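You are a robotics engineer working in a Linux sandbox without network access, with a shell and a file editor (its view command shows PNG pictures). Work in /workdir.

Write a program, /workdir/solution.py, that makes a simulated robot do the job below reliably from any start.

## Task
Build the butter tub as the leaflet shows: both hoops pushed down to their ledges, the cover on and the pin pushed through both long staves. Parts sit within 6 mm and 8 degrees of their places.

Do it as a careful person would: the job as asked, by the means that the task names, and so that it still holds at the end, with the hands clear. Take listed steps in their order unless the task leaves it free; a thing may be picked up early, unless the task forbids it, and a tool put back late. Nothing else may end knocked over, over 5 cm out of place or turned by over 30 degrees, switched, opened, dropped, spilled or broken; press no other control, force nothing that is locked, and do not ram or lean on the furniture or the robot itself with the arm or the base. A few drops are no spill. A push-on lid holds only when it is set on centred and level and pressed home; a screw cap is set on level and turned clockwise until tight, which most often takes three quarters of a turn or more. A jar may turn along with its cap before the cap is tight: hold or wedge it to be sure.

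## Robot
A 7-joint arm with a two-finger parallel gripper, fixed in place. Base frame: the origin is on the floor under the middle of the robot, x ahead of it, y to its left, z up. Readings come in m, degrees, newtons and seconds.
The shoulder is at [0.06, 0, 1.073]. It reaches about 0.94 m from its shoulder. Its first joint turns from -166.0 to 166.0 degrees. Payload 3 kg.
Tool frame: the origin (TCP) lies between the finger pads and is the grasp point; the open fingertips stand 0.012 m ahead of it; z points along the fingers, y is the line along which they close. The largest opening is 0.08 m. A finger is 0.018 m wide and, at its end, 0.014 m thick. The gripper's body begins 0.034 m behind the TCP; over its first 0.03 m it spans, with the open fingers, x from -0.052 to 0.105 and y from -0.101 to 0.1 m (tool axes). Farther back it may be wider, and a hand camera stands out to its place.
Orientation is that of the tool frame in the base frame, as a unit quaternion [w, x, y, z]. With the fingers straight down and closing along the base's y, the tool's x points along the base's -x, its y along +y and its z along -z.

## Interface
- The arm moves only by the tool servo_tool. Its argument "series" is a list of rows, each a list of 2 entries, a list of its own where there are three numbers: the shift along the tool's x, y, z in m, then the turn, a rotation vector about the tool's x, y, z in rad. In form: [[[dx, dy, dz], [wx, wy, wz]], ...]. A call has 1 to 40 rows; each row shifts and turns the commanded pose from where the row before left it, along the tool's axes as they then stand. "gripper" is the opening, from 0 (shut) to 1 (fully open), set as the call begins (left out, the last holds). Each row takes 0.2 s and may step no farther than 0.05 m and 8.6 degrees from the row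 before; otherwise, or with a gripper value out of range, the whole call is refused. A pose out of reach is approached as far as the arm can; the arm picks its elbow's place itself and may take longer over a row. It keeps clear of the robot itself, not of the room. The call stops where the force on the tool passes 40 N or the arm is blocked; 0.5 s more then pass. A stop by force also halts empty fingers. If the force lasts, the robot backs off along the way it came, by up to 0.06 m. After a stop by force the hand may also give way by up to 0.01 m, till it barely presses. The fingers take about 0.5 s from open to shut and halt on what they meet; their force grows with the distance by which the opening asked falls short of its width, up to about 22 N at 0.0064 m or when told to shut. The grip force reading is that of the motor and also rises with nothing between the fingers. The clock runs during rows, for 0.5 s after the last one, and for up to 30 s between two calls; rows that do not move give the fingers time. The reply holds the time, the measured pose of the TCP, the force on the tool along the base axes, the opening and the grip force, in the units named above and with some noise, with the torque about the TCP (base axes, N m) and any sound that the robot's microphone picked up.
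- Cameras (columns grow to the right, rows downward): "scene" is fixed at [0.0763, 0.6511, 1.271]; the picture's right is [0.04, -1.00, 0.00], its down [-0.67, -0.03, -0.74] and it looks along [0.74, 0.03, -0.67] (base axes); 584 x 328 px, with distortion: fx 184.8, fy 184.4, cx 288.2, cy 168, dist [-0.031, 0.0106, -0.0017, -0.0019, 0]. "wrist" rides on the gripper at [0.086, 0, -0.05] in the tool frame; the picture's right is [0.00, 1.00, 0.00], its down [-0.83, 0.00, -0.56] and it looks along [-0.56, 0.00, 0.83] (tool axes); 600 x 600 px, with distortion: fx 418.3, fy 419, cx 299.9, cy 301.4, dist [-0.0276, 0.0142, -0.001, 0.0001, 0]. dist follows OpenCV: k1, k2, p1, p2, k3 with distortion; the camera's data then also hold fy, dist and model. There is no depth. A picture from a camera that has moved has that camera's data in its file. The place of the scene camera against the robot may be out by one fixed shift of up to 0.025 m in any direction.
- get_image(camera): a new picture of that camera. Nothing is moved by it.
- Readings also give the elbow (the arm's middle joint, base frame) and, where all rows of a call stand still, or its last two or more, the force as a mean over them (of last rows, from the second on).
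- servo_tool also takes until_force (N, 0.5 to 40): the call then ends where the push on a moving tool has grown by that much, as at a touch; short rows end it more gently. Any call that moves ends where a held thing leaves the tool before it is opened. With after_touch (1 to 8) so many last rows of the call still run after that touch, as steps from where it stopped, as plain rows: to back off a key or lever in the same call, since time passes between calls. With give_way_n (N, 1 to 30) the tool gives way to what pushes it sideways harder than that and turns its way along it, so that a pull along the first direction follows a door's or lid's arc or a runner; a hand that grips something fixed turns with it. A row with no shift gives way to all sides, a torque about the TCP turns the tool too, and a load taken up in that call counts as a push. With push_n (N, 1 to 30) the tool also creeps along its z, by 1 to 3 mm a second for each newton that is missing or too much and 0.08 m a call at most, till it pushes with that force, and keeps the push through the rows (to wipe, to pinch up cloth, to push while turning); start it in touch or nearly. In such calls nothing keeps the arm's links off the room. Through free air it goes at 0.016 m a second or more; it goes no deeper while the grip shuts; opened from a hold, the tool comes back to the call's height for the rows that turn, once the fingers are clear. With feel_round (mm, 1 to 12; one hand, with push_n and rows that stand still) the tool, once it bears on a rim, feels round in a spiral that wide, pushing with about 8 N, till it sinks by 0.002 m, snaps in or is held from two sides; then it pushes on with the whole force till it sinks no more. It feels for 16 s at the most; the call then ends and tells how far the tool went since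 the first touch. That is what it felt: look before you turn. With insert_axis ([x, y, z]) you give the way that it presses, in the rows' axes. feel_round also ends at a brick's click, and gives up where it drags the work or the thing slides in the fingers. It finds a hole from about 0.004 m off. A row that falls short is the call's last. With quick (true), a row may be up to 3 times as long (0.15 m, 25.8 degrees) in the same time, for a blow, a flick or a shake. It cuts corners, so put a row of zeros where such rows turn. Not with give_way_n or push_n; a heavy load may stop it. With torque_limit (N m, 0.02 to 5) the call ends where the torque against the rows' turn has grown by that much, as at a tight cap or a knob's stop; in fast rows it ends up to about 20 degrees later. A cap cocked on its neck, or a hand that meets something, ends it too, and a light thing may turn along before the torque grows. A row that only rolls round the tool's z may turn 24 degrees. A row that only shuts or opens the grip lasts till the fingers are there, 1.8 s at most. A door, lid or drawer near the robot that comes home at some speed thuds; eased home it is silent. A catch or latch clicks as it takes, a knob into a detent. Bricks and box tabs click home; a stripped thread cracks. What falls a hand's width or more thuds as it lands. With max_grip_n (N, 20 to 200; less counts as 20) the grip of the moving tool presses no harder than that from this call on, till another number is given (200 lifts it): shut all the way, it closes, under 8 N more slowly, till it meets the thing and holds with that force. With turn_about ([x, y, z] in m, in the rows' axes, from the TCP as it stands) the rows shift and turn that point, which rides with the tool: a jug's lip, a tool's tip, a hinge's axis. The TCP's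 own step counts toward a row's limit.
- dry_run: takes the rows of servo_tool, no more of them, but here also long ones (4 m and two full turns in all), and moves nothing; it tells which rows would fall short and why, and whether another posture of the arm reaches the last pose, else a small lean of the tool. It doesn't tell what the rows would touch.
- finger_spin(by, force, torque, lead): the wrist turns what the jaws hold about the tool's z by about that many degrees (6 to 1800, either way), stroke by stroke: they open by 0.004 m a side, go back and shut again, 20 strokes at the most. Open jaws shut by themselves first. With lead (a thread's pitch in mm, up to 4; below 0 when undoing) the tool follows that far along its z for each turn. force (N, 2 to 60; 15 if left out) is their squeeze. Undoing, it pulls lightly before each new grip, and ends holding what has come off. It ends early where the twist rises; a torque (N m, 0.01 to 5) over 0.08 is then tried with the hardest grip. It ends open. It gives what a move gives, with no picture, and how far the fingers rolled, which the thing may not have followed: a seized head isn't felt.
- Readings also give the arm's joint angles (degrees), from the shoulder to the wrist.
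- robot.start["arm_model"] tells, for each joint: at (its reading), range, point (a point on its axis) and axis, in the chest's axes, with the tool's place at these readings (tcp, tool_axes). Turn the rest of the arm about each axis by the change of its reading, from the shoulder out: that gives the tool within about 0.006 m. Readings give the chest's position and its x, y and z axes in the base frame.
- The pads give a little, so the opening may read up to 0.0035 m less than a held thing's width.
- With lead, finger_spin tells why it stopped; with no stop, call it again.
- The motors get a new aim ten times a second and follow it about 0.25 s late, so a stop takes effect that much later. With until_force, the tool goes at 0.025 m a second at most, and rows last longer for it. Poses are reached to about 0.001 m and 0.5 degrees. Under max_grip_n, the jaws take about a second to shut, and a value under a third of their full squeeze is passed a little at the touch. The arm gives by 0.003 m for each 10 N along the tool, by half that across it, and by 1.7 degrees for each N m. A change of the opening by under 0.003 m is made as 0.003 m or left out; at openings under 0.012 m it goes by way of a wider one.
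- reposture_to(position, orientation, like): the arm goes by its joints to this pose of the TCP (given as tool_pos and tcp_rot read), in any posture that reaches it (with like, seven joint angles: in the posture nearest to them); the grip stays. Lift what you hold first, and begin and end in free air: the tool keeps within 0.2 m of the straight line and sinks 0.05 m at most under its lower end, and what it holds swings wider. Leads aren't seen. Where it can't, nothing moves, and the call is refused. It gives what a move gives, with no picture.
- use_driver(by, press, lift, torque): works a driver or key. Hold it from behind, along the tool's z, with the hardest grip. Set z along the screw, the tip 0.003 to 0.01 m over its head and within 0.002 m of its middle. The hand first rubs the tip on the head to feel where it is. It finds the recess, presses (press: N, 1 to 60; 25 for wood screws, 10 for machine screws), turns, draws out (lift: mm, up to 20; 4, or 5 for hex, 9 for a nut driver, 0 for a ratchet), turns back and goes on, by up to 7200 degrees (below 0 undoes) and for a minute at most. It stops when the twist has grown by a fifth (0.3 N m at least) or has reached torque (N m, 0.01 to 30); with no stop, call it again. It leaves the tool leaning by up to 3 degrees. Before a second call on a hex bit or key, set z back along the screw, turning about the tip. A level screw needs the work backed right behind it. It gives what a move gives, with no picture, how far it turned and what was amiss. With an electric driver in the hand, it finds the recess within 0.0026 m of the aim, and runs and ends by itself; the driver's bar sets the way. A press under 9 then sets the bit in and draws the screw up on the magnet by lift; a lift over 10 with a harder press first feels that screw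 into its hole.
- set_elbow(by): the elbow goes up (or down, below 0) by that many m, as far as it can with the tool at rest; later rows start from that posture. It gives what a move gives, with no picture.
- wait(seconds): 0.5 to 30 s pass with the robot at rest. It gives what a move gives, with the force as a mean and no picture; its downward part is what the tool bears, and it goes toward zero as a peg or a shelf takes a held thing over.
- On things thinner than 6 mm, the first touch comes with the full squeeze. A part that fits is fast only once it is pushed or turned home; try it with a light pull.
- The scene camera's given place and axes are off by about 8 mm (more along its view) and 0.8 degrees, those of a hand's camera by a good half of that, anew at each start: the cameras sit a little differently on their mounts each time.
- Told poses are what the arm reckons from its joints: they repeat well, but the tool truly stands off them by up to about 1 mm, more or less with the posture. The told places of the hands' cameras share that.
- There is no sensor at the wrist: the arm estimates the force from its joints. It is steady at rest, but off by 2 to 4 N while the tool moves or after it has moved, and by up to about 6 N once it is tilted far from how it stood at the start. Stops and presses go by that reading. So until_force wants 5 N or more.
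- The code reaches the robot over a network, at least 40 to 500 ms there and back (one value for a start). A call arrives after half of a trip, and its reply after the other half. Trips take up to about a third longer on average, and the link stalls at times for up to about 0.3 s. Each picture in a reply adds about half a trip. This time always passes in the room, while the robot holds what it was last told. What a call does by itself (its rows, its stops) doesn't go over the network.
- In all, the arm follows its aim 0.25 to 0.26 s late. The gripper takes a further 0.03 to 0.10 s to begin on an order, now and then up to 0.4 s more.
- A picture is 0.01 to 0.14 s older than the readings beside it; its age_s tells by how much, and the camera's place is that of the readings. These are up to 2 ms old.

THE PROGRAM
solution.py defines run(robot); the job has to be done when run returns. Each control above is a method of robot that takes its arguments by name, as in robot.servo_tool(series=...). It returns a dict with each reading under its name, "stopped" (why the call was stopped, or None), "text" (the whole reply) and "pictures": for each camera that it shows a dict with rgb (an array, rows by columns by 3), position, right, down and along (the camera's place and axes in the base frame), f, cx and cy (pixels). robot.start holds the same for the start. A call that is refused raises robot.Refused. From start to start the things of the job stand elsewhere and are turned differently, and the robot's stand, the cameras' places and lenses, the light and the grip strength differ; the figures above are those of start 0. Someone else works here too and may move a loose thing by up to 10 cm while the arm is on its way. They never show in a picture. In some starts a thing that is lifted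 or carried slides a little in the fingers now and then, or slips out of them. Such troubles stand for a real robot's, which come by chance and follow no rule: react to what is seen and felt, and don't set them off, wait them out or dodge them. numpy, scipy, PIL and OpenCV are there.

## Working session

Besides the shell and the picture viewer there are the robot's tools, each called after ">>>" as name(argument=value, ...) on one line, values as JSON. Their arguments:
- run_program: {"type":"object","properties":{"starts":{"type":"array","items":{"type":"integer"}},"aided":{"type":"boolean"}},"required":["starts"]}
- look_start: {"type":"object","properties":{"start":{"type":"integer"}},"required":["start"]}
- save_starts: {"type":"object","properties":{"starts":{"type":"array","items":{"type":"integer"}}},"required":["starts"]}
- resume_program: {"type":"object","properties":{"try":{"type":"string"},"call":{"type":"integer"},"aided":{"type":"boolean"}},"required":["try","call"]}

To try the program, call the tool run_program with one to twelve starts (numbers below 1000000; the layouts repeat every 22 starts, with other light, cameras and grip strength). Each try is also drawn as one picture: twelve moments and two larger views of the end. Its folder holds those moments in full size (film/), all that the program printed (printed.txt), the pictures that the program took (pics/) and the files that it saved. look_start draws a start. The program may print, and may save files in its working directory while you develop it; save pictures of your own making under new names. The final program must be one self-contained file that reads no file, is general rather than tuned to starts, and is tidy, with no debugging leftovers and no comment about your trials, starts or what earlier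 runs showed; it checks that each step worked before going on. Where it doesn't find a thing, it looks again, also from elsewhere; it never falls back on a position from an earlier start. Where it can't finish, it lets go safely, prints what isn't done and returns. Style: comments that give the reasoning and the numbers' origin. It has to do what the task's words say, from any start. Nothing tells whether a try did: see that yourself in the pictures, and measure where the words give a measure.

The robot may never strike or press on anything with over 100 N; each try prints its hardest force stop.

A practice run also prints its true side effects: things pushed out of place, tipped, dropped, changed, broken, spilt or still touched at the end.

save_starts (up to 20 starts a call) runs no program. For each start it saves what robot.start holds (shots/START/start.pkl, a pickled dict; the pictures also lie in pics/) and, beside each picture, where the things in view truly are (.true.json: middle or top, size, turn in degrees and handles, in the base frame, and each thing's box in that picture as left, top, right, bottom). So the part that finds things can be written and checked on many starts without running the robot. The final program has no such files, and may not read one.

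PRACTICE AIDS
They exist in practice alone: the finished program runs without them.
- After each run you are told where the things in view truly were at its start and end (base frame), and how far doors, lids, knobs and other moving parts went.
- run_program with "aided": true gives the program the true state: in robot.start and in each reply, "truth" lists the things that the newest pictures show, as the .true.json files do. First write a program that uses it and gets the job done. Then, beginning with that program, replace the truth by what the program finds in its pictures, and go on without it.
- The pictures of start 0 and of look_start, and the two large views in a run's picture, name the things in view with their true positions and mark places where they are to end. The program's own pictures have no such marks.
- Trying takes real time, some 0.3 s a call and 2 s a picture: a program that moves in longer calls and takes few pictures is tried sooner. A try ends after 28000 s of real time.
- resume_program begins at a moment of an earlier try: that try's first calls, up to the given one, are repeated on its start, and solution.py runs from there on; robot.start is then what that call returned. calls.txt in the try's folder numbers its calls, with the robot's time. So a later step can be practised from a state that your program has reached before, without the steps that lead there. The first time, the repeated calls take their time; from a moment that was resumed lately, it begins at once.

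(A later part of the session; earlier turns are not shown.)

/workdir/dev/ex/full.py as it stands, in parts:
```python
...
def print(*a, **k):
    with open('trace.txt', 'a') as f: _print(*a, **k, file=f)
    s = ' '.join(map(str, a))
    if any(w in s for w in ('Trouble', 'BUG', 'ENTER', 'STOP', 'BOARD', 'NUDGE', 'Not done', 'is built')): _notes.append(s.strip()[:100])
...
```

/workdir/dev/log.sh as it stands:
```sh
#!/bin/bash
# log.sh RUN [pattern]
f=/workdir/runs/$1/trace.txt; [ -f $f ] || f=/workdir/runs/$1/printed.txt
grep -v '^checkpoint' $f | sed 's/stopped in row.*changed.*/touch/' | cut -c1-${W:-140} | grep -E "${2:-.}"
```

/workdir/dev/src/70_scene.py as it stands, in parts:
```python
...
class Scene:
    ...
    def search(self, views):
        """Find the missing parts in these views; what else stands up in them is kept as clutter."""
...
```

```bash
cd /workdir/dev && W=200 ./log.sh 052_start286 '.' | awk '/MOVE cover/{p=1} p' | head -130
```

```text
[1146 t1710 c147] MOVE cover (364,64,16) up [0. 0. 1.] -> slide 0 (337,37,16) cinf
   update cover True s0.76 2 [ 0.5 -0.4 -0.5] [-0.5  0.2 -0.1]
   glance [ 0.  -0.1 -0. ]
   feel short 8.3 F [0.4 1.7 2.9] touch
   feel short 1.8 F [1.8 2.  8.1] None
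   update cover False s0.76 2 [0. 0. 0.] [0. 0. 0.]
   update cover True s0.76 6 [ -5.  -13.4  -0.6] [ 0.   0.2 -0.8]
[1193 t1777 c149] SEARCH 7 missing {} strays 1 UNSEEN [('address label', [711.0, 79.0, 65.0], 0), ('pasta box', [701.0, -61.0, 20.0], 0), ('label feeder', [711.0, 104.0, 27.0], 0)] UNTRUE []
[1193 t1777 c149] Trouble: the cover was not where it had been seen
[1193 t1777 c149] MOVE cover (347,48,15) up [-0.  0.  1.] -> cover (-1,2,138) c1.7
   update cover True s0.75 2 [ 0.3  0.2 -0.1] [-0.3 -0.1 -0.1]
  take w16 at [-6.  0. 34.] way [-0.5   0.   -0.87] down -0.87 
   glance [-0.1 -0.1  0.3]
   held s0.54   [1211 t1800 c150] in hand gap 15.6 True [-0.5 -0.4 -1.6] [-0.2 -1.8  0.7]
   held s0.47   [1217 t1812 c151] in hand gap 15.6 True [1.5 0.6 2.2] [ 0.4  1.2 -0.5]
   held s0.52   [1220 t1815 c152] in hand gap 15.6 True [-0.2  0.2 -0. ] [-0.1 -0.  -0.1]
   tub True s0.43 [-0.  -0.3  0. ] [-0.  0. -0.]
   held s0.49   [1223 t1819 c153] in hand gap 15.6 True [ 0.5  0.4 -0.2] [-0.1  0.5 -0.3]
   tub True s0.65 [ 0.2 -0.2 -0. ] [-0. -0. -0.]
   held s0.51   [1226 t1823 c153] in hand gap 15.6 True [0.1 0.2 0.4] [ 0.1 -0.2  0.3]
   tub True s0.38 [-0.4 -0.1  0. ] [-0. -0. -0.]
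   held s0.62   [1229 t1828 c154] in hand gap 15.6 True [4.9 3.6 2.2] [ 1.1 -0.6 -1.5]
   tub True s0.27 [ 0.4 -0.1 -0. ] [-0. -0.  0.]
  [1230 t1834 c154] ENTER FAILED
   held s0.50   [1233 t1836 c154] in hand gap 15.6 True [-1.  -0.5 -0.6] [-0.6 -0.1  0.6]
   tub True s0.59 [-0.2  0.3  0. ] [-0.  0. -0.]
   held s0.49   [1236 t1840 c155] in hand gap 15.6 True [-1.1 -1.1 -0.6] [-0.   0.2  0.2]
   tub True s0.63 [ 0.3  0.1 -0. ] [ 0. -0.  0.]
   held s0.49   [1239 t1844 c155] in hand gap 15.6 True [ 0.1 -0.2  0.1] [ 0.  -0.1 -0.2]
   tub True s0.41 [-0.3 -0.2  0. ] [0. 0. 0.]
   feel short 1.6 F [-1.2 -1.2  0.9] None
   held s0.70   [1242 t1849 c156] in hand gap 15.6 True [1.6 1.7 1.5] [ 0.8  0.1 -0.3]
   tub True s0.40 [-0.4 -0.1  0. ] [ 0. -0.  0.]
   feel short 14.3 F [-0.6  1.5  3.4] touch
  [1244 t1857 c156] ENTER FAILED
   held s0.42   [1246 t1858 c156] in hand gap 15.6 True [-0.6 -0.1 -0. ] [-1.   2.1 -0.5]
   held s0.33   [1249 t1860 c157] in hand gap 15.6 True [-0.  -0.3 -0.2] [ 0.2 -0.1  0.5]
   tub True s0.40 [ 0.1  0.  -0. ] [ 0.  0. -0.]
   held s0.36   [1252 t1865 c158] in hand gap 15.6 True [ 0.1  0.3 -0.3] [-0.2 -0.1 -0.4]
   tub True s0.52 [-0.7  0.3  0. ] [ 0. -0.  0.]
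   held s0.46   [1255 t1869 c158] in hand gap 15.6 True [-1.  -1.2 -0.6] [-0.3  0.2  0.4]
   tub True s0.49 [-1.3 -0.1  0. ] [-0. -0.  0.]
   held s0.62   [1258 t1874 c159] in hand gap 15.6 True [0.8 1.3 0.4] [ 0.1  0.1 -0.6]
   tub True s0.32 [-0.  -0.1  0. ] [0. 0. 0.]
   feel short 14.6 F [0.2 1.4 3.1] touch
  [1260 t1882 c159] ENTER FAILED
   held s0.61   [1263 t1884 c159] in hand gap 15.6 True [23.   0.6  8.1] [ -0.1 -12.6  -0.4]
[1263 t1884 c159] Trouble: held as it is, the cover cannot be put there
   held s0.80   [1269 t1893 c160] in hand gap 15.6 True [ 4.6 -1.6 -2.5] [-0.3 -3.2  2.4]
   held s0.60   [1275 t1902 c160] in hand gap 15.6 True [ 1.3 -0.4 -2. ] [ 0.3 -2.2  0.1]
   held s0.82   [1278 t1904 c161] in hand gap 15.6 True [ 2.3  0.8 -5.1] [-2.6 -4.   3.4]
[1278 t1904 c161] Trouble: held as it is, the cover cannot be put there
[1278 t1904 c161] Trouble: held as it is, the cover cannot be put there
  [1279 t1907 c161] STOP servo_tool [1.  0.9 2.7] stopped in row 5: the held thing left the tool; the commanded pose is now the measured one
   feel short 36.1 F [-0.9  2.2  4.1] touch
   feel short 2.9 F [-0.3  0.6  1. ] None
[1282 t1915 c161] Trouble: the arm did not get there: stopped in row 5: the held thing left the tool; the commanded pose is now the measured one
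   tub True s0.46 [ 0.7  0.4 -0. ] [-0.   0.   0.2]
   tub True s0.54 [0. 0. 0.] [-0. -0. -0.]
  TUB doubt [6] 0:0.71(-1.8,0.1) 1:0.65(-0.7,0.5) 2:0.75(-0.7,-0.4) 3:0.69(-0.9,-0.2) 4:0.66(-1.5,-1.1) 5:0.57(-2.3,-1.5) 6:0.43(-2.2,0.2) 7:0.81(-2.2,-0.1) 8:0.80(-2.2,0.0) 9:0.57(-1.4,0.4)
   update pin True s0.78 6 [-0.8 -0.  -0.2] [ 0.1  0.2 -7.2]
[1349 t1990 c167] SEARCH 21 missing {} strays 0 UNSEEN [('address label', [711.0, 79.0, 65.0], 0), ('wrapped cheese', [680.0, -156.0, 10.0], 0), ('pasta box', [701.0, -61.0, 20.0], 0)] UNTRUE []
   tub True s0.57 [-0. -0.  0.] [ 0. -0.  0.]
   tub True s0.58 [0. 0. 0.] [ 0. -0. -0.]
  TUB doubt [] 0:0.74(-1.9,0.2) 1:0.75(-0.8,-0.1) 2:0.80(-0.8,-0.7) 3:0.59(-1.1,-0.9) 4:0.52(-1.5,-0.7) 5:0.64(-2.3,-1.7) 6:0.61(-2.2,0.1) 7:0.72(-2.2,0.1) 8:0.77(-2.2,0.1) 9:0.72(-1.6,-0.2)
   update pin True s0.78 4 [-1.4  0.1  0.2] [0.1 0.4 1. ]
   update cover True s0.78 6 [-0.   0.  -0.4] [-0.2 -0.   0. ]
[1370 t2014 c169] SEARCH 7 missing {} strays 0 UNSEEN [] UNTRUE []
[1370 t2014 c169] Trouble: no cover can be taken
[1370 t2014 c169] MOVE cover (175,-125,15) up [-0. -0.  1.] -> cover (-3,2,138) c0.1
   update cover True s0.75 2 [ 0.1 -0.3 -0.2] [0.2 0.  0. ]
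  take w16 at [ 0.  0. 32.] way [ 0.  0. -1.] down -1.00 
   glance [-0.   0.1 -0. ]
   held s0.65   [1391 t2044 c170] in hand gap 15.6 True [0.2 0.4 0.6] [ 0.2  0.3 -0.1]
   held s0.71   [1396 t2053 c170] in hand gap 15.6 True [-0.9 -0.3 -5.2] [0.  0.1 0.2]
   held s0.72   [1399 t2055 c170] in hand gap 15.6 True [ 0.1 -0.5  0.1] [-0. -0. -0.]
   tub True s0.39 [ 0.4  0.3 -0. ] [ 0. -0.  0.]
   held s0.72   [1402 t2059 c171] in hand gap 15.6 True [-0.2  0.1 -0.2] [-0.  0.  0.]
   tub True s0.39 [-0.3 -0.   0. ] [ 0.  -0.   0.1]
   held s0.65   [1405 t2062 c171] in hand gap 15.6 True [0.3 0.  0.1] [0. 0. 0.]
   tub True s0.36 [ 0. -0. -0.] [ 0. -0. -0.]
   held s0.73   [1408 t2067 c171] in hand gap 15.6 True [-0.3  0.2 -0.2] [-0.   0.1 -0.1]
   tub True s0.42 [-0.   0.1 -0. ] [-0. -0. -0.]
   feel short 7.5 F [-0.4  1.5  0.3] touch
   tub True s0.56 [ 0.2 -0.2  0. ] [ 0.  -0.  -0.1]
   tub True s0.58 [-0.  0.  0.] [ 0. -0.  0.]
  TUB doubt [] 0:0.78(-1.9,0.1) 1:0.75(-0.8,-0.1) 2:0.80(-0.8,-0.7) 3:0.59(-1.1,-0.9) 4:0.52(-1.5,-0.7) 5:0.57(-2.1,-1.6) 6:0.61(-2.2,0.1) 7:0.72(-2.2,0.1) 8:0.77(-2.2,0.1) 9:0.72(-1.6,-0.2)
   update cover True s0.63 3 [ 0.2 -0.   0.4] [0.1 0.2 0.2]
   tub True s0.55 [-0.1 -0.3  0. ] [ 0. -0.  0.]
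   tub True s0.56 [ 0. -0.  0.] [ 0. -0.  0.]
  TUB doubt [] 0:0.73(-1.9,0.1) 1:0.75(-0.8,-0.1) 2:0.80(-0.8,-0.7) 3:0.59(-1.1,-0.9) 4:0.52(-1.5,-0.7) 5:0.74(-2.3,-1.5) 6:0.61(-2.2,0.1) 7:0.72(-2.2,0.1) 8:0.77(-2.2,0.1) 9:0.72(-1.6,-0.2)
[1429 t2098 c175] MOVE pin (-155,130,4) up [-0.97  0.22  0.1 ] -> None (215,-200,8) c2.7
   update pin True s0.74 2 [ 1.1 -0.6  0.1] [-0.1 -0.2  1.1]
  take w10 at [-12.   0.  97.] way [ 0.87  0.   -0.5 ] down -0.91 shallow
   glance [ 0.1 -0.5 -0.7]
   feel short 2.4 F [0.7 0.3 2.3] touch
   held s0.84   [1449 t2127 c176] in hand gap 8.9 True [-0.9  0.1  0. ] [-0.1  0.6 -0. ]
   held s0.87   [1455 t2139 c177] in hand gap 8.6 True [-7.9 -0.1  0.2] [0.1 5.2 0. ]
   held s0.88   [1458 t2141 c177] in hand gap 8.6 True [-1.  -0.1  0.5] [-0.   0.8 -0. ]
   feel short 3.0 F [-1.7  0.5  1.7] touch
   tub True s0.53 [0.1 0.1 0. ] [ 0. -0. -0.]
   tub True s0.54 [ 0. -0.  0.] [ 0. -0. -0.]
  TUB doubt [] 0:0.73(-2.0,0.0) 1:0.75(-0.8,-0.1) 2:0.80(-0.8,-0.7) 3:0.59(-1.1,-0.9) 4:0.52(-1.5,-0.7) 5:0.75(-2.2,-1.5) 6:0.61(-2.2,0.1) 7:0.72(-2.2,0.1) 8:0.77(-2.2,0.1) 9:0.72(-1.6,-0.2)
[1471 t2160 c178] MOVE pin (215,-200,8) up [-1.    0.    0.03] -> pin (2,2,163) c0.6
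   update pin True s0.90 2 [ 0.3 -0.5 -0.4] [ 0.1 -0.1 -0.1]
  take w20 at [ -7.   0. 165.] way [ 0.79  0.   -0.62] down -0.81 
   glance [-0.   0.3  0.1]
   held s0.84   [1491 t2189 c179] in hand gap 18.7 True [0.6 0.7 0.4] [0.4 0.3 0. ]
   held s0.86   [1495 t2194 c179] in hand gap 18.7 True [ 0.7 -0.4  0.1] [-0.  -0.4  0. ]
   tub True s0.41 [ 0.2 -0.4 -0. ] [-0. -0.  0.]
   held s0.80   [1498 t2198 c179] in hand gap 18.7 True [-0.4 -0.1  0.2] [0.  0.2 0. ]
   tub True s0.51 [-0.   0.3  0. ] [-0. -0.  0.]
   held s0.86   [1501 t2201 c179] in hand gap 18.7 True [-0.4  0.1 -0.2] [0.  0.2 0. ]
   tub True s0.53 [-0.3  0.2  0. ] [-0. -0.  0.]
   feel short 1.5 F [0.6 1.6 3. ] None
   held s0.80   [1504 t2205 c179] in hand gap 18.7 True [-0.4  0.1 -0.1] [-0.   0.1 -0. ]
   tub True s0.61 [0.  0.2 0. ] [-0. -0. -0.]
   feel short 1.8 F [ 0.2  0.6 -0.3] None
   tub True s0.52 [ 0.4 -0.2 -0. ] [-0. -0. -0.]
   tub True s0.45 [-0.2 -0.1  0. ] [-0. -0. -0.]
   tub True s0.35 [0.  0.2 0. ] [ 0. -0. -0.]
   tub True s0.37 [-0.  -0.3  0. ] [-0. -0.  0.]
   tub True s0.47 [ 0.   0.3 -0. ] [-0.  0.  0.]
   tub True s0.48 [-0.  0. -0.] [-0.  0. -0.]
  TUB doubt [] 0:0.56(-2.3,0.3) 1:0.75(-0.8,-0.1) 2:0.80(-0.8,-0.7) 3:0.59(-1.1,-0.9) 4:0.52(-1.5,-0.7) 5:0.50(-2.1,-1.5) 6:0.61(-2.2,0.1) 7:0.72(-2.2,0.1) 8:0.77(-2.2,0.1) 9:0.72(-1.6,-0.2)
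   update cover True s0.57 3 [ 0.1 -0.1 -0.3] [ 0.  -0.2 -0.1]
   update pin True s0.65 3 [ 1.1 -2.   3.8] [ -0.1  -0.2 -16.9]
The tub is built.
```

```bash
cd /workdir/dev && cat src/82_places.py
```

```text
# ------------------------------------------------------------------ places, and sliding what cannot be gripped

SHORT_TOP, LONG_TOP = GROOVE_FLOOR + SHORT.height, GROOVE_FLOOR + LONG.height
# Heights over the board: the hoops' lower rims on their ledges, the cover's plug within the staves.
HOME = {LIGHT_HOOP: 0.059, DARK_HOOP: 0.102, COVER: SHORT_TOP - 8 * MM}
# How the shut fingers may lean and turn on a lying part, in degrees, and how far behind it they come down to push it.
LEANS, TURNS = (0, 18, -18, 25, -25, 32, -32, 44, -44), sorted(range(0, 360, 15), key=lambda a: (a % 45 > 0, a % 90, a % 180))
NUDGE_GAP = 3 * MM


def groove_place(scene, k, out=0.0, aside=0.0, along=0.0):
    """The k-th of ten places round the tub, leaning by so many degrees and shifted along the groove.

    The stave comes from outside, where its bevels have room, but steeply: then it wedges
    its neighbours aside, whereas a level push would slide the tub. The groove is 23 mm deep
    and guides the foot once its 5.5 mm of chamfer are in.
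    """
    turn = k * 36 * DEG
    local = pose(rot(2, turn + along / GROOVE_RADIUS)) @ pose(p=(GROOVE_RADIUS, 0, GROOVE_FLOOR))
    local = local @ nudged(np.eye(4), np.array([7, 0, 12]) * MM, np.array([0, 0, 0, -aside, out, 0]) * DEG)
    outside = 0.08 * UP + 0.016 * level_dir(turn)
    return Place(scene.tub, local, [0.028 * UP, outside, outside + 0.01 * UP], 0.05 * out, name=k, guided=0.016)


def groove_places(scene, k):
    """A stave that leans outward rights itself when let go; one that leans inward may stay so.

    It goes midway between two neighbours, and keeps 0.9 of the joint's 1.4 mm from a single one.
    Next to a long stave, a lean out and away from it makes room for the hand's body.
    """
    offsets = {side: apply(inv(groove_place(scene, j).T) @ scene.built[j].T, 0.1 * UP)[1]
               for side, j in ((-1, (k - 1) % 10), (1, (k + 1) % 10)) if j in scene.built}
    along = (np.mean(list(offsets.values())) if len(offsets) == 2
             else sum(side * min(0, side * offset + 0.5 * MM) for side, offset in offsets.items()))
    away = {1: 1, 4: -1}.get(k % 5)
    return [groove_place(scene, k, 0.7, 0, along)] + ([groove_place(scene, k, 2, away, along)] if away and len(offsets) < 2 else [])


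def final_places(scene, shape):
    """Where a hoop, the cover or the pin is let go. The tub slides before the arm feels a level push, so their way in is watched."""
    def on_long_staves(*point):
        return [apply(inv(scene.tub.T) @ scene.built[k].T, np.array(point) * MM) for k in (0, 5)]

    if shape is PIN:
        # Along the line between the two holes, till the head is 1.5 mm from the stave.
        # The tip meets them 143 and 27 mm before that. The hand looks just past each, so that a miss hardly moves the tub.
        near, far = on_long_staves(8, 0, HOLE_HEIGHT / MM)
        back = unit(near - far)
        return [Place(scene.tub, pose(axes(back, -UP), near - 0.1435 * back), [d * MM * back for d in (11, 21, 40, 85, 125, 137, 158)],
                      name=shape, slack=3 * MM, beyond=0, watched=True, hidden=0.06)]
    shorts = np.mean([apply(inv(scene.tub.T) @ scene.built[k].T, SHORT.height * UP) for k in range(10)], 0) * [1, 1, 0]
    tops = on_long_staves(0, 0, LONG.height / MM)
    R = axes(UP, tops[0] - tops[1])
    if shape is COVER:
        # From above, its flats would catch on the long staves, which leave them under 1 mm. So it comes from the side, 6 mm over
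        # the short staves, where its round rim leads it in. The flats meet the long staves 51 mm before the middle.
        over = (np.mean(on_long_staves(0, 0, 143), 0) - shorts) * [1, 1, 0] + 0.014 * UP
        ways = [[over + R @ (0, side * y * MM, z * MM) for y, z in ((0, 0), (42, 0), (68, 0), (68, 30))] for side in (-1, 1)]
        return [Place(scene.tub, pose(R, shorts + HOME[COVER] * UP), way, name=shape, slack=3 * MM, beyond=7 * MM, force=15, watched=True)
                for way in ways]
    # A hoop is led over the short staves till the inner finger is about to meet them.
    end = SHORT_TOP - 6 * MM
    way = [np.mean(tops, 0) * [1, 1, 0] - shorts + (LONG_TOP + height - end) * UP for height in (-0.014, 0.012)]
    return [Place(scene.tub, pose(R, shorts + end * UP), way, name=shape, slack=3 * MM, beyond=0, watched=True)]


def pushing_way(scene, shape, sides):
    """A posture over a hoop and the tool's poses down to its ledge, from the first of these sides that has room; or None.

    The shut fingers lie along the hoop, with their inner edge 3.6 mm in from its rim and so 1 mm off
    the staves. The hand leans out so that its body clears them too.
    """
    obstacles = scene.obstacles(*(p for p in scene.built.values() if p.shape is not LONG))
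    for side, lean in product(sides, np.array([15, 22]) * DEG):
        R = axes((-np.sin(lean), 0, -np.cos(lean)), (1, 0, 0))
        edge = np.array([shape.radius - 1.35 * MM, 0, HOME[shape] + 0.017 + 3.6 * MM * np.tan(lean)])
        home = scene.tub.T @ pose(rot(2, side * DEG)) @ pose(R, edge - R @ (-9 * MM, 0, 12 * MM))
        above = shifted(home, (SHORT_TOP + 0.035 - edge[2]) * UP)
        way = between(above, shifted(home, -7 * MM * UP), 0.015, 1)
        if gaps(placed(way, hand_boxes(0.0)), obstacles).min() > 2 * MM:
            for q in few_postures(above):
                down = follow(q, way)
                if down is not None and gaps(link_boxes(down), obstacles).min() > LINK_ROOM:
                    return q, above, home
    return None


def place_of(scene, part):
    """The name of the place that a part is in, or None. A hoop has its place once it is round the long staves."""
    shape, T = part.shape, inv(scene.tub.T) @ part.T
    if shape in STAVES:
        k = int(round(heading(T[:3, 3]) / (36 * DEG))) % 10
        there = close_to(part.T, groove_place(scene, k).T, 5 * MM, 7 * DEG)
        return k if there and shape is stave_for(k) else None
    if shape is PIN:
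        ends = apply(T, [(0, 0, 0), (0, 0, 0.145)]) - (GROOVE_FLOOR + HOLE_HEIGHT) * UP
        there = norm(ends[:, 1:], axis=1).max() < 0.01 and abs(ends[1, 0] - 0.064) < 5 * MM and ends[0, 0] < -0.07
    elif shape is COVER:
        there = norm(T[:3, 3] - HOME[shape] * UP) < 4 * MM and T[2, 2] > np.cos(4 * DEG)
    else:
        there = norm(T[:2, 3]) < 0.012 and HOME[shape] - 0.01 < T[2, 3] < LONG_TOP - 0.005 and T[2, 2] > np.cos(20 * DEG)
    return shape if there else None


def finished_tub(scene):
    """The boxes of all ten staves in their places."""
    return boxes_of([Part(stave_for(k), groove_place(scene, k).T) for k in range(10)])


def is_free(place, part, scene, margin):
    """Whether the loose parts leave room for this part in the place and on its way in."""
    others = np.concatenate([scene.clutter, boxes_of([p for p in scene.loose if p is not part])])
    poses = shifted(place.T, np.array([np.zeros(3)] + place.entry))
    return gaps(placed(poses, part.shape.boxes), others).min() > margin


def slot_places(scene, part):
    """The free slots of the racks: a stave stands in one while the hand takes a new grip.

    It is hardly pressed down there, since that would squeeze it out of a shallow grip.
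    """
    places = [Place(scene.board, pose(rot(2, turn), (x * MM, y * MM, 0)) @ pose(p=(-7 * MM, 0, 0)), [0.045 * UP], 1.0, beyond=MM)
              for x, y, turn in product(RACK_SLOTS, RACK_ROWS, (0, np.pi))]
    places = [place for place in places if is_free(place, part, scene, 7 * MM)]
    lying = [p.middle for p in scene.loose if p is not part and p.shape in STAVES and p.T[2, 2] < 0.9]
    for place in places:        # a stave that stands is in the way of those that lie near
        place.cost += sum(0.15 * np.exp(-norm((middle - place.T[:3, 3])[:2]) / 0.08) for middle in lying)
        place.cost += 6 * max(0, out_from_shoulder(place.T[:3, 3]) - 0.66)
        place.cost += 0.3 * (place.local[1, 3] < -0.1)      # what slips over the front rack may bounce off the table
        place.cost += sum(norm(miss - place.T[:3, 3]) < 0.03 for miss in scene.misses)
    return places


def resting(shape, flat_down=True):
    """The pose of a part that lies on the plane z = 0 with its middle over the origin and its length along x."""
    if shape is PIN:                            # on its head and its tip
        R, support = rot(1, 88 * DEG), (9.9, 0, 145)
    elif shape in STAVES and flat_down:
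        R, support = axes((1, 0, 0), UP), (0, 0, 0)
    elif shape in STAVES:                       # on its thickest step and its top
        R, support = rot(1, 90 * DEG + np.arctan(6 * MM / (shape.height - 0.057))), (14, 0, 52)
    else:
        R, support = np.eye(3), (0, 0, 0)
    return pose(R, -np.r_[(R @ shape.middle)[:2], (R @ support)[2] * MM])


def lying_places(scene, part, avoid=()):
    """Roomy places to lay a part on the board, in good reach, clear of the tub and far from the points to avoid."""
    shape, board = part.shape, scene.board
    x, y = np.meshgrid(np.arange(-0.41, 0.42, 0.025), np.arange(-0.2, 0.11, 0.025))
    spots = np.c_[x.ravel(), y.ravel(), 0 * x.ravel()]
    spots = spots[norm(spots - apply(inv(board.T), scene.tub.T[:3, 3]), axis=1) > 0.15]
    others = np.concatenate([scene.clutter, board.boxes[1:], boxes_of(scene.parts(part, board)), finished_tub(scene)])
    reach = out_from_shoulder(apply(board.T, spots))
    base = 2 * np.abs(reach - 0.55) + 8 * np.maximum(0, 0.43 - reach)
    for point in [*avoid, *scene.misses]:
        base += np.exp(-norm((apply(board.T, spots) - point)[:, :2], axis=1) / 0.08)
    places = []
    turns = np.arange(1 if shape in HOOPS else 12) * 30 * DEG
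    for flat_down, turn in product((True, False)[:1 + (shape in STAVES)], turns):
        local = pose(rot(2, turn), spots) @ resting(shape, flat_down)
        room = gaps(placed(board.T @ local, shape.boxes), others, 0.045).min(1)
        on_board = within(apply(local, shape.points[::5]), BOARD_AREA, -6 * MM).all(1)
        cost = np.where(on_board & (room > 7 * MM), base + 20 * (0.045 - room), np.inf)
        for _ in range(2):
            k = cost.argmin()
            if cost[k] < np.inf:
                places.append(Place(board, local[k], [0.05 * UP], 2 + cost[k], slack=0.015, lying=True))
                cost[norm(spots - spots[k], axis=1) < 0.08] = np.inf
    return sorted(places, key=lambda place: place.cost)


def slides(scene, part):
    """Level slides that bring a lying part to where the fingers have room beside it, the shortest first.

    Each is the run of motions on its way, the pose in which the part should come to lie, and whether it sinks on the way.
    """
    shape, board = part.shape, scene.board
    lie = resting(shape, part.T[2, 0] > 0)
    length = 0 if shape is COVER else 2
    yaw = heading(board.T[:3, :3].T @ part.T[:3, length])
    steps = [np.zeros(3)] + [d * MM * level_dir(a) for d in (12, 24, 38, 55, 80, 115, 160, 220)
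                             for a in np.r_[np.arange(0, 360, 22.5 if d < 50 else 11.25) * DEG, yaw, yaw + np.pi]]
    # The part turns evenly on its way, or mostly at the end, where it may have more room.
    turns = [(0, 1)] + [(sign * a * DEG, lag) for a in (10, 22, 38, 55, 72, 90) for sign in (-1, 1) for lag in (1, 3)]
    steps, (turns, lags) = np.repeat(steps, len(turns), 0), np.tile(turns, (len(steps), 1)).T
    spots = apply(inv(board.T), part.middle) * [1, 1, 0] + steps
    ends = pose(rot(2, yaw + turns), spots) @ lie
    rim = apply(ends, shape.points[::5])
    # It has to end with its middle well on the board, or wholly on the table. One that lies across the board's edge may stay so.
    on_board = within(spots, BOARD_AREA, 0.024) & (part.middle[2] > board.T[2, 3] + 2 * MM)
    on_table = ~within(rim, BOARD_AREA, -2 * MM).any(1) & within(rim, TABLE_AREA).all(1)
    ends = board.T @ shifted(ends, -BOARD_THICKNESS * on_table[:, None] * UP)

    def motions(which, share):
        R = rot(2, share ** lags[which] * turns[which])
        shift = (1 - (1 - share) ** lags[which])[..., None] * steps[which]
        return pose(R, part.middle - R @ part.middle + shift @ board.T[:3, :3].T)

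    on_edge = ~on_board & ~on_table & within(rim, TABLE_AREA).all(1) & (0 < within(rim[0], BOARD_AREA).mean() < 0.7)
    ends[on_edge] = motions(on_edge, 1) @ part.T
    others = scene.parts(part)
    standing = np.concatenate([scene.clutter, boxes_of([p for p in others if p is not board]), board.boxes[1:]])
    live = np.flatnonzero(on_board | on_table | on_edge)
    live = live[gaps(placed(ends[live], shape.boxes), standing).min(1) > MM]
    fixed = np.concatenate([solid(others), scene.tub.boxes])
    least = min(gaps(placed(part.T, shape.core), fixed).min() - 0.7 * MM, MM)
    for share in (0.1, 0.2, 0.35, 0.5, 0.65, 0.8, 0.9, 1):
        live = live[gaps(placed(motions(live, share) @ part.T, shape.core), fixed).min(1) > least]
    # The room for the fingers beside the best few places along its length.
    sides = np.array([box((x - 11, x + 11), (side * 24, side * 45), (3, 40))
                      for x in np.linspace(-0.7, 0.7, 5) * shape.size / MM for side in (-1, 1)])
    frames = board.T @ pose(rot(2, yaw + turns[live]), spots[live] - BOARD_THICKNESS * on_table[live, None] * UP)
    room = gaps(placed(frames, sides), np.concatenate([standing, board.boxes[:1]]), 0.02)
    room = np.sort(room.reshape(len(live), 5, 2).min(2), 1)[:, -3:]
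    # The hand can lean along the part, so one that points at the robot may lie 0.1 m farther out.
    outward = (frames[:, :3, 3] - SHOULDER) * [1, 1, 0]
    reach = norm(outward, axis=1) - 0.1 * np.abs(dot(unit(outward), frames[:, :3, 0]))
    cost = (norm(steps[live], axis=1) / 0.1 + np.abs(turns[live]) / (50 * DEG) + 0.15 * lags[live] + 0.5 * (room < 2 * MM).sum(1)
            + 6 * np.maximum(0, reach - 0.64) + 60 * np.maximum(0, reach - 0.77)
            + 15 * np.maximum(0, 0.17 - norm(frames[:, :3, 3] - scene.tub.middle, axis=1)))
    for k in live[np.argsort(np.where(room[:, -1] > 2 * MM, cost, np.inf))[:(room[:, -1] > 2 * MM).sum()]]:
        yield motions(k, np.linspace(0, 1, 13)), ends[k], abs(apply(ends[k], shape.middle)[2] - part.middle[2]) > 2 * MM


def fingertips_at(point, line, across, lean):
    """The tool with its fingertips' lowest edge at a point, closing at an angle across a level line and leaning (degrees)."""
    closing = rot(2, across * DEG) @ line
    way = from_rotvec(lean * DEG * closing) @ -UP
    side = np.cross(closing, way)
    return pose(axes(way, side), point - 0.012 * way + 9 * MM * np.sign(np.round(side[2], 3)) * side)


def with_room(tools, motion, obstacles):
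    """Those of the tool's poses at which the shut hand has room both before and after a motion."""
    tools = np.reshape(tools, (-1, 4, 4))
    for T in (np.eye(4), motion):
        tools = tools[gaps(placed(T @ tools, hand_boxes(0.0)), obstacles, 2 * MM).min(1) > 1.5 * MM]
    return tools


def posture_over(path, obstacles):
    """A posture from which the shut fingers can come down to a path, follow it and rise again; or None."""
    above = shifted(path[0], 0.04 * UP)
    poses = np.concatenate([between(above, path[0], 0.02, 1), path, [shifted(path[-1], 0.04 * UP)]])
    if in_reach(poses).all() and gaps(placed(poses, hand_boxes(0.0)), obstacles).min() > 1.5 * MM:
        for q in few_postures(above):
            run = follow(q, poses)
            if run is not None and gaps(link_boxes(run), obstacles).min() > LINK_ROOM:
                return q
    return None


def sliding_path(scene, part, motions):
    """A posture over the part and the tool's poses by which the shut fingertips press on it and slide it; or None."""
    shape = part.shape
    # Three points to press on; for a stave also some nearer its ends, in case the hand has no room at those.
    if shape in STAVES and part.T[2, 0] > 0:
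        points = [(14, 0, 30), (11, 0, 75), (8, 0, shape.height / MM - 17), (14, 0, 10)]
    elif shape in STAVES:                       # between the two places on which it rests
        points = [(0, 0, z) for z in (*np.linspace(66, shape.height / MM - 22, 3), 45, shape.height / MM - 8)]
    else:
        points = [(x, 0, 32) for x in (-22, 0, 22)] if shape is COVER else [(0, 0, z) for z in (40, 90, 158)]
    points = apply(part.T, np.array(points) * MM) + (np.outer((5, 5, 9.9), UP) * MM if shape is PIN else 0)
    length = unit(part.T[:3, 0 if shape is COVER else 2] * [1, 1, 0])
    # The part turns with the fingers only if they touch it along a line, which on a stave's arc is its crown, and
    # if they also move it by some 0.7 mm for each degree. So it is pressed where it moves the most.
    turn = abs(to_rotvec(motions[-1, :3, :3])[2]) / DEG
    travels = norm(apply(motions[-1], points) - points, axis=1)
    order = np.argsort(-travels[:3]) if turn > 1 else (1, 0, 2)
    arched = turn > 1 and shape in STAVES and part.T[2, 0] > 0
    obstacles = scene.obstacles(part)
    tools = [fingertips_at(points[k], length, across, lean)
             for lean, k, across in [*product(LEANS, order, TURNS), *product(LEANS, range(3, len(points)), TURNS)]
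             if travels[k] >= 0.7 * MM * turn and not (arched and lean and across % 180)]
    for tool in with_room(tools, motions[-1], obstacles):
        q = posture_over(motions @ tool, obstacles)
        if q is not None:
            return q, motions @ tool
    return None


def nudges(scene, part):
    """Straight, level pushes that take a part from among its neighbours, the best first. How it then lies is seen afterwards."""
    shape, board, others = part.shape, scene.board, scene.parts(part)
    ways = level_dir(np.r_[np.arange(0, 360, 22.5) * DEG + heading(board.T[:3, 0]), heading(part.T[:3, 2]) + (0, np.pi)])
    steps = np.concatenate([d * MM * ways for d in (20, 45, 75, 110, 150)])
    # Pushed at its end it may veer, so it keeps off the table's edges. It may brush what lies, but not what stands.
    steps = steps[within(apply(inv(board.T), part.middle + steps), TABLE_AREA, 0.05)]
    standing = np.concatenate([scene.clutter, boxes_of(p for p in others if p is scene.tub or p.middle[2] > scene.floor + 0.05)])
    for own, fixed, enough, give in ((shape.core, solid(others), MM, 1.5 * MM), (shape.boxes, standing, 8 * MM, 0.5 * MM)):
        least = min(gaps(placed(part.T, own), fixed).min(), enough) - give
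        for share in np.linspace(0.1, 1, 10):
            steps = steps[gaps(placed(shifted(part.T, share * steps), own), fixed).min(1) > least]
    near = np.concatenate([boxes_of(p for p in scene.loose if p is not part), board.boxes[1:]])
    outlines, middles = apply(shifted(part.T, steps), shape.points[::8]), part.middle + steps
    crowding = np.array([np.exp(-point_gaps(points, near).min(1) / 0.02).mean() for points in outlines])
    cost = (4 * crowding + 2 * norm(steps, axis=1) + 6 * np.maximum(0, out_from_shoulder(middles) - 0.64)
            + 15 * np.maximum(0, 0.15 - norm(middles - scene.tub.middle, axis=1)))
    return steps[np.argsort(cost)]


def nudging_path(scene, part, step):
    """A posture and the tool's poses by which the shut fingers push a part in line with its middle; or None."""
    way, obstacles = unit(step), scene.obstacles(part)
    points = apply(part.T, part.shape.points) - part.middle
    points = points[np.abs(points @ np.cross(UP, way)) < 0.012]
    rear = points[points @ way < (points @ way).min() + 0.012]
    backs = np.arange(-0.01, 0.06, 0.001)
    tools = [fingertips_at(part.middle + (rear @ way).min() * way + (rear[:, 2].max() - depth * MM) * UP, way, across, lean)
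             for lean, depth, across in product(LEANS, (10, 7, 4.5), TURNS)]
    for tool in with_room(tools, pose(p=step), obstacles):
        starts = shifted(tool, -backs[:, None] * way)
        clear = gaps(placed(starts, hand_boxes(0.0)), part.boxes).min(1) > NUDGE_GAP
        if clear[-1]:
            path = shifted(starts[clear.argmax()], np.linspace(0, 1, 13)[:, None] * (step + NUDGE_GAP * way))
            q = posture_over(path, obstacles)
            if q is not None and gaps(placed(shifted(path[0], np.outer((0.01, 0.02, 0.04), UP)), hand_boxes(0.0)), part.boxes).min() > MM:
                return q, path
    return None
```

```bash
cd /workdir/dev && cat log.sh; cat > t4.py <<'E'
import glob,re,collections
rows=[]
for f in sorted(glob.glob('/workdir/runs/0[3-5]*/printed.txt')):
    L=open(f).read().split('\n')
    for i,l in enumerate(L):
        m=re.search(r'MOVE (cover|light hoop|dark hoop|pin) .*-> (cover|light hoop|dark hoop|pin) .* c([\d.]+)',l)
        if m:
            seg=[]
            for l2 in L[i+1:]:
                if ' MOVE ' in l2: break
                seg.append(l2)
            t=[x for x in seg if x.startswith('  take')]
            rows.append((m[1],f.split('/')[-2],m[3],t[0].strip() if t else '',sum('ENTER FAILED' in x for x in seg),[x.split('Trouble:')[1][:40] for x in seg if 'Trouble' in x]))
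for k in ('cover','pin'):
    for r in rows:
        if r[0]==k: print(*r)
for k in ('light hoop','dark hoop'):
    R=[r for r in rows if r[0]==k]; print(k,len(R))
    for r in R:
        if r[4] or r[5]: print(*r)
E
python t4.py | cut -c1-220
```

```text
#!/bin/bash
# log.sh RUN [pattern]
f=/workdir/runs/$1/trace.txt; [ -f $f ] || f=/workdir/runs/$1/printed.txt
grep -v '^checkpoint' $f | sed 's/stopped in row.*changed.*/touch/' | cut -c1-${W:-140} | grep -E "${2:-.}"
cover 033_start1 0.1 take w16 at [ 0.  0. 32.] way [ 0.  0. -1.] down -1.00 0 [' the cover slipped out of the fingers']
cover 033_start1 0.5 take w16 at [-12.   0.  32.] way [ 0.  0. -1.] down -1.00 0 [' the arm did not swing as asked: None']
cover 033_start1 0.1 take w16 at [ 0.  0. 32.] way [ 0.  0. -1.] down -1.00 0 []
cover 033_start2 0.1 take w16 at [ 0.  0. 32.] way [ 0.  0. -1.] down -0.98 0 []
cover 037_start11 0.1 take w16 at [ 0.  0. 32.] way [ 0.  0. -1.] down -1.00 0 []
pin 033_start1 0.8 take w20 at [ -7.   0. 164.] way [ 0.87  0.   -0.5 ] down -0.88 0 []
pin 033_start2 0.3 take w20 at [ -4.   0. 163.] way [ 0.79  0.   -0.62] down -0.79 0 []
pin 037_start11 0.2 take w20 at [ -4.   0. 163.] way [ 0.79  0.   -0.62] down -0.79 0 []
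light hoop 6
light hoop 036_start7 0.3 take w5 at [69.  0. 21.] way [ 0.  0. -1.] down -1.00 0 [' the light hoop seems to have moved']
light hoop 036_start7 0.3  0 [' the light hoop was not where it had bee']
dark hoop 2
```

```bash
cd /workdir/dev && cat src/80_grasps.py
```

```text
# ------------------------------------------------------------------ grasps, and plans to move a part

PLAY = 4.5 * MM         # room between each finger and the part as the hand comes in
RELEASE = 2.5 * MM      # the same as it lets go
FINGER_ROOM, BODY_ROOM, LINK_ROOM = 1.2 * MM, 2.5 * MM, 12 * MM
STAND_OFF = 0.055
GROOVE_FLOOR, GROOVE_RADIUS = 5 * MM, 56 * MM


class Grasps:
    """Ways to hold a shape: tool poses in its frame, widths between the fingers, and what speaks against each.

    Grasps of one family differ only in depth. A shallow one is made with the fingertips on the table.
    """

    def __init__(self, T, width, cost, family, shallow):
        self.T, self.width, self.cost, self.family, self.shallow = T, width, cost, family, shallow

    def __len__(self):
        return len(self.T)

    def __getitem__(self, which):
        return Grasps(*(column[which] for column in vars(self).values()))

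    def hands(self, play):
        """The hand's boxes in the tool frame for each grasp."""
        spread = np.concatenate([fingers(2.0) - fingers(0.0), 0 * HAND])
        return hand_boxes(0.0) + spread * (opening_for(self.width, play) / 2)[:, None, None, None]


def opening_for(width, play):
    # The jaws reach openings under 12 mm only by way of a wider one.
    return np.maximum(width + 2 * play, 12.5 * MM)


def grasps_from(shape, table):
    """Grasps from rows of (TCP in mm, way in, closing line, width in mm, cost, family, shallow).

    The camera may be on either side; it should see the part's length, so that a slip can be measured.
    """
    tcp, way, closing, width, cost, family, shallow = (np.array(column * 2) for column in zip(*table))
    side = np.repeat([1, -1], len(table))
    T = pose(axes(way, side[:, None] * np.cross(closing, way)), tcp * MM)
    if shape in STAVES or shape is PIN:
        spine = apply(inv(T @ CAMERA), np.linspace(0, 2 * shape.middle[2], 16)[:, None] * UP)
        u = np.clip(spine[..., :2] / np.maximum(spine[..., 2:], 1e-3), -0.68, 0.68)
        cost = cost + 1.5 * np.exp(-norm(np.ptp(u, axis=1), axis=1) / 0.2)
    grasps = Grasps(T, width * MM, cost, 2 * family + (side > 0), shallow)
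    return grasps[gaps(placed(T, HAND), shape.boxes, 0.004).min(1) > 2.5 * MM]


def edge_grasps(shape, roll):
    """The pads close on the stave's outer corners, their line turned by roll about its length.

    They have to reach past those corners, since the bevels squeeze out of the grip.
    """
    top = shape.height / MM
    spots = [(22, 10.9, 42.1), (40, 10.9, 42.1), (67, 8, 40.2), (76, 8, 40.2), (85, 8, 40.2)]
    spots += [(z, 5.2, 38.4) for z in np.arange(108, top - 8, 14)]
    table = []
    for family, ((z, x, width), angle, side) in enumerate(product(spots, (0, 20, 35, 44, 52, 60, 70, 80, 90, 102, 115), (1, -1))):
        sin, cos = np.sin(angle * DEG), np.cos(angle * DEG)
        way = rot(2, roll) @ (side * sin, 0, -cos)
        deepest = 12 * sin + 9 * abs(cos)
        # One pad bites more than the middle and one less. Rolled by about 18 degrees,
        # the one on the inner face's side of the corner may lie flat on its bevel.
        lever = 20 * abs(np.sin(roll))
        spare = min(lever, (x - 2) * (side > 0 and abs(roll) > 11.5 * DEG) - lever)
        for least in [b for b in (1, 2, 3, 4.5, 6.5, 9) if b < deepest + spare - 1 and angle > 30] + [deepest + spare]:
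            if least > 0.9:
                tcp = np.array([x, 0, z]) - (deepest + spare - least) / max(sin, 0.1) * way
                cost = 0.3 + 0.8 * np.exp(-least / 2.5) + 0.025 * min(abs(roll) / DEG, 10) + 0.005 * abs(z - 0.5 * top)
                table.append((tcp, way, rot(2, roll)[:, 1], width * np.cos(roll), cost, family, least < 6))
    return table


def face_grasps(shape):
    """The outer pad has to cover the crown of the stave's arc, so it may be 7.5 mm off the middle at most.

    The deeper the stave is in the fingers, the farther it can slide before it falls.
    """
    top = shape.height / MM
    spots = [(top - 4, 8), (top - 8, 8), (top - 14, 8), (top - 29, 8 if top > 150 else 11), (76, 11), (32, 14)]
    spots += [(125, 8)] * (top > 150)
    table = []
    for (z, width), angle, y in product(spots, (0, 6, 12, 20, 35, 50, 65, 78, 90, 110), (-7.5, -4, 0, 4, 7.5)):
        for side in (1, -1) if angle else (1,):
            way = np.array([0, side * np.sin(angle * DEG), -np.cos(angle * DEG)])
            cost = 0.004 * y * y + 0.005 * angle + 0.003 * max(0, top - 30 - z) + np.exp((z - top) / 12)
            table.append(((width / 2, y, z), way, (1, 0, 0), width, cost, 1000 + len(table), False))
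    return table


def hoop_grasps(shape):
    """The wall is pinched by its upper part, so that the rest can go over the staves."""
    table = []
    for family, lean in enumerate(np.array([0, -15, 15, -30, 30, -45, 45]) * DEG):
        way = rot(0, lean) @ -UP
        tip = np.array([shape.radius / MM, 0, 9 + 9 * abs(np.sin(lean))])
        table.append((tip - 12 * way, way, (1, 0, 0), 5.1, 0.02 * abs(lean) / DEG, family, False))
    return table


def cover_grasps():
    table = []
    for x, lean in product((0, -12, 12, -24, 24), np.array([0, -15, 15, -30, 30, -45, 45]) * DEG):
        way = rot(1, lean) @ -UP
        tip = np.array([x, 0, 19.5 + 9 * abs(np.sin(lean))])
        table.append((tip - 12 * way, way, (0, 1, 0), 16, 0.01 * abs(x) + 0.015 * abs(lean) / DEG, len(table), False))
    return table


def pin_grasps():
    """By the head, to push it home, best with the hand leaning so that the camera looks ahead; by the shaft, to lay it elsewhere."""
    table = []
    for family, ((z, width), angle) in enumerate(product(((160, 19.8), (125, 10), (90, 10), (55, 10)), (45, 52, 60, 75, 90, 110, 130))):
        sin, cos = np.sin(angle * DEG), np.cos(angle * DEG)
        way = np.array([sin, 0, -cos])
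        for bite in (3, 5, 8, 11):
            tcp = z * UP - (12 * sin + 9 * abs(cos) - bite) / sin * way
            table.append((tcp, way, (0, 1, 0), width, 0.9 * np.exp(-bite / 3) + 0.008 * abs(angle - 50), family, bite < 7))
    return table


@lru_cache(maxsize=None)
def grasps_of(shape, rolls=()):
    if shape in STAVES:
        table = edge_grasps(shape, 0.0) + face_grasps(shape)
        for k, roll in enumerate(rolls, 1):
            table += [(*row[:5], row[5] + 2000 * k, row[6]) for row in edge_grasps(shape, roll * DEG)]
        return grasps_from(shape, table)
    return grasps_from(shape, cover_grasps() if shape is COVER else pin_grasps() if shape is PIN else hoop_grasps(shape))


def grasps_for(part):
    """A lying stave also gets grasps with a more level closing line, so that both fingers can get low.

    Far out, the hand may have to lean across the stave to reach it at all.
    """
    x, y, z = part.T[2, :3]
    if part.shape not in STAVES or abs(z) > 0.9 or abs(y) > abs(x):
        return grasps_of(part.shape)
    level = int(round(np.clip(np.arctan(y / x) / DEG, -20, 20)))
    rolls = {roll for roll in (level, level - np.sign(level) * 4, level - np.sign(level) * 8)
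             if roll * level > 0 and (roll == level or abs(roll) > 3)}
    if out_from_shoulder(part.middle) > 0.76:
        rolls |= {-10, -5, 5, 10}
    return grasps_of(part.shape, tuple(sorted(rolls)))


def alike(shape, T):
    """The poses in which the part looks the same."""
    if shape in STAVES:
        return [T]
    if shape is PIN:        # its x points down, or nearly
        T = pose(axes(T[:3, 2], (1e-3, 0, -1)), T[:3, 3])
        return [T @ pose(rot(2, angle * DEG)) for angle in (0, -25, 25, -50, 50)]
    count = 2 if shape is COVER else 24
    return [T @ pose(rot(2, 2 * np.pi * k / count)) for k in range(count)]


def hand_room(tools, hands, obstacles):
    """For each tool pose, how much more room than they need the fingers and the rest of the hand have."""
    boxes = hands @ np.swapaxes(tools[:, None, :3, :3], -1, -2)
    boxes[..., 3, :] += tools[:, None, :3, 3]
    boxes[..., 4, :] = hands[..., 4, :]
    room = gaps(boxes, obstacles, 0.016)
    return np.minimum(room[:, :6].min(1) - FINGER_ROOM, (room[:, 6:].min(1) - BODY_ROOM) / 3)


class Hold:
    """The hand on a part at one pose: the way by which it comes or goes empty, and the way that it goes laden."""

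    def __init__(self, T, grasps, k, way, laden, cost, squeeze):
        self.T, self.index, self.way, self.laden, self.cost = T, k, way, laden, cost
        self.link_room = LINK_ROOM - 2 * squeeze
        self.grasp, self.width, self.shallow = grasps.T[k], grasps.width[k], grasps.shallow[k]
        self.place = self.q_empty = self.q_laden = None

    def check(self, obstacles):
        """Find the best posture from which the arm can go both ways, and add its cost where that is highest."""
        tool, least = self.T @ self.grasp, np.inf
        for q in few_postures(tool):
            if posture_cost(q) > least - 0.15:
                break
            ways = []
            for offsets in ([self.way], self.laden):
                stops = [tool] + [shifted(tool, offset) for offset in offsets]
                ways.append(follow(q, np.concatenate([between(a, b, 0.025, 1) for a, b in zip(stops, stops[1:])])))
            if all(way is not None for way in ways):
                run = np.concatenate([[q]] + ways)
                if posture_cost(run).max() < least and gaps(link_boxes(run), obstacles).min() > self.link_room:
                    least, self.q_empty, self.q_laden = posture_cost(run).max(), ways[0][-1], ways[1][-1]
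        self.cost += least


def holds(T, grasps, play, laden, obstacles, squeeze=0.0):
    """The grasps of a part at T that leave the hand room, also on its way; laden lists offsets, the nearest first.

    Once a part is in the hand there is no choice of grasp, and the hand may squeeze by more closely.
    """
    tools, hands = T @ grasps.T, grown(grasps.hands(play), -squeeze)
    live = np.flatnonzero((tools[:, 2, 2] < 0.1) & in_reach(tools))
    room = np.full(len(tools), -1.0)
    room[live] = hand_room(tools[live], hands[live], obstacles)
    live = np.flatnonzero(room > 0)
    live = live[np.lexsort((grasps.cost[live], grasps.family[live]))]
    live = live[np.unique(grasps.family[live], return_index=True)[1]]
    for start, end in zip([np.zeros(3)] + laden, laden):
        for share in (0.4, 1):
            live = live[hand_room(shifted(tools[live], start + share * (end - start)), hands[live], obstacles) > 0]
    found = []
    back = -tools[:, :3, 2]
    rising = unit(UP - tools[:, 2:3, 1] * tools[:, :3, 1])
    for way in (back, unit(back + rising), rising):
        along = room[live]
        for distance in (0.008, 0.02, 0.035, STAND_OFF):
            along = np.minimum(along, hand_room(shifted(tools[live], distance * way[live]), hands[live], obstacles))
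        found += [Hold(T, grasps, k, STAND_OFF * way[k], laden, 0.9 * np.exp(-r / (1.3 * MM)), squeeze)
                  for k, r in zip(live, along) if r > 0]
        live = live[along <= 0]
    return found


def way_out(part, others):
    """A straight way by which the part comes free of the others, as near to straight up as can be, or None."""
    if part.shape is PIN and clash(part, [p for p in others if p.shape is LONG]):
        return 0.16 * part.T[:3, 2]
    fixed = solid(others)
    ways = [UP] + [rot(2, a * DEG) @ rot(1, e * DEG) @ UP for e in (20, 45, 70) for a in range(0, 360, 45)]
    if abs(part.T[2, 2]) > 0.9:
        ways.insert(0, part.T[:3, 2] * np.sign(part.T[2, 2]))
    least = min(gaps(placed(part.T, part.shape.core), fixed).min(), 0) - 0.5 * MM
    for way in ways:
        steps = np.arange(3, 61, 3)[:, None] * MM * way
        if gaps(placed(shifted(part.T, steps), part.shape.core), fixed).min() > least:
            return 0.06 * way
    return None


@dataclass(eq=False)
class Place:
    """Where a part may go, and how it gets there."""

    frame: Part                 # the tub or the board
    local: np.ndarray           # the part's pose in that frame
    offsets: list               # the offsets in that frame by which it comes, the last first
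    cost: float = 0.0
    name: object = None
    slack: float = 4 * MM       # how far short of its place the part may be let go
    beyond: float = 4 * MM      # how far past its place it may go in search of a touch
    guided: float = 0.0         # from how near its place on the part finds the rest of its way by itself
    force: float = 6.0          # the push at which it ends; the arm cannot feel less
    watched: bool = False       # whether the hand stops to look at each of the offsets
    hidden: float = 0.0         # from how near its place on the part is too hidden to be measured in the fingers
    squeeze: float = 0.0        # by how much the hand's margins are cut
    lying: bool = False         # whether the part may as well be let go a little higher

    @property
    def T(self):
        return self.frame.T @ self.local

    @property
    def entry(self):
        return [self.frame.T[:3, :3] @ offset for offset in self.offsets]


def drops(shape, grasps, places, obstacles, squeeze=0.0):
    """The holds in which the hand can bring a part to one of the places and let go."""
    found = []
    for place in places:
        for T in alike(shape, shifted(place.T, place.lying * squeeze * UP)):
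            for hold in holds(T, grasps, RELEASE, place.entry, obstacles, max(squeeze, place.squeeze)):
                hold.place = place
                hold.cost += place.cost
                found.append(hold)
    return found


def cheapest(sides, obstacles):
    """One hold from each list, all with the same grasp, of least cost; postures are sought only for hopeful ones."""
    def hope(hold):
        return hold.cost + 0.1 * (hold.q_empty is None)

    groups = {}
    for k, side in enumerate(sides):
        for hold in sorted(side, key=hope):
            groups.setdefault(hold.index, [[] for _ in sides])[k].append(hold)
    groups = [group for group in groups.values() if all(group)]
    for _ in range(500 * bool(groups)):
        group = min(groups, key=lambda g: sum(hope(side[0]) for side in g))
        if any(side[0].cost == np.inf for side in group):
            break
        fresh = [side for side in group if side[0].q_empty is None]
        if not fresh:
            return [side[0] for side in group]
        fresh[0][0].check(obstacles)
        fresh[0].sort(key=hope)
    done = [[min(side, key=lambda h: np.inf if h.q_empty is None else h.cost) for side in group] for group in groups]
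    done = [pair for pair in done if all(hold.q_empty is not None for hold in pair)]
    return min(done, key=total_cost, default=None)


def total_cost(plan):
    return sum(hold.cost for hold in plan) if plan else np.inf


def picks(part, others, obstacles):
    """The holds in which the hand can take the part and lift it free, and the grasps that they index."""
    lift = way_out(part, others)
    grasps = grasps_for(part)
    found = [] if lift is None else [hold for T in alike(part.shape, part.T)
                                     for hold in holds(T, grasps, PLAY, [lift], obstacles)]
    used, indices = np.unique([hold.index for hold in found], return_inverse=True)
    grasps = grasps[used.astype(int)]
    grasps.family = np.arange(len(grasps))
    for hold, index in zip(found, indices):
        hold.index = index
        hold.cost += grasps.cost[index]
        # A grasp like one that has failed is put back; after two failures it is left out.
        likeness = sum(np.exp(-np.dot(apart(part.T @ failed, hold.T @ hold.grasp), (1 / 0.02, 1 / (40 * DEG))))
                       for failed in part.failed)
        hold.cost += 1.5 * likeness if likeness < 1.6 else np.inf
    return [hold for hold in found if hold.cost < np.inf], grasps
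```

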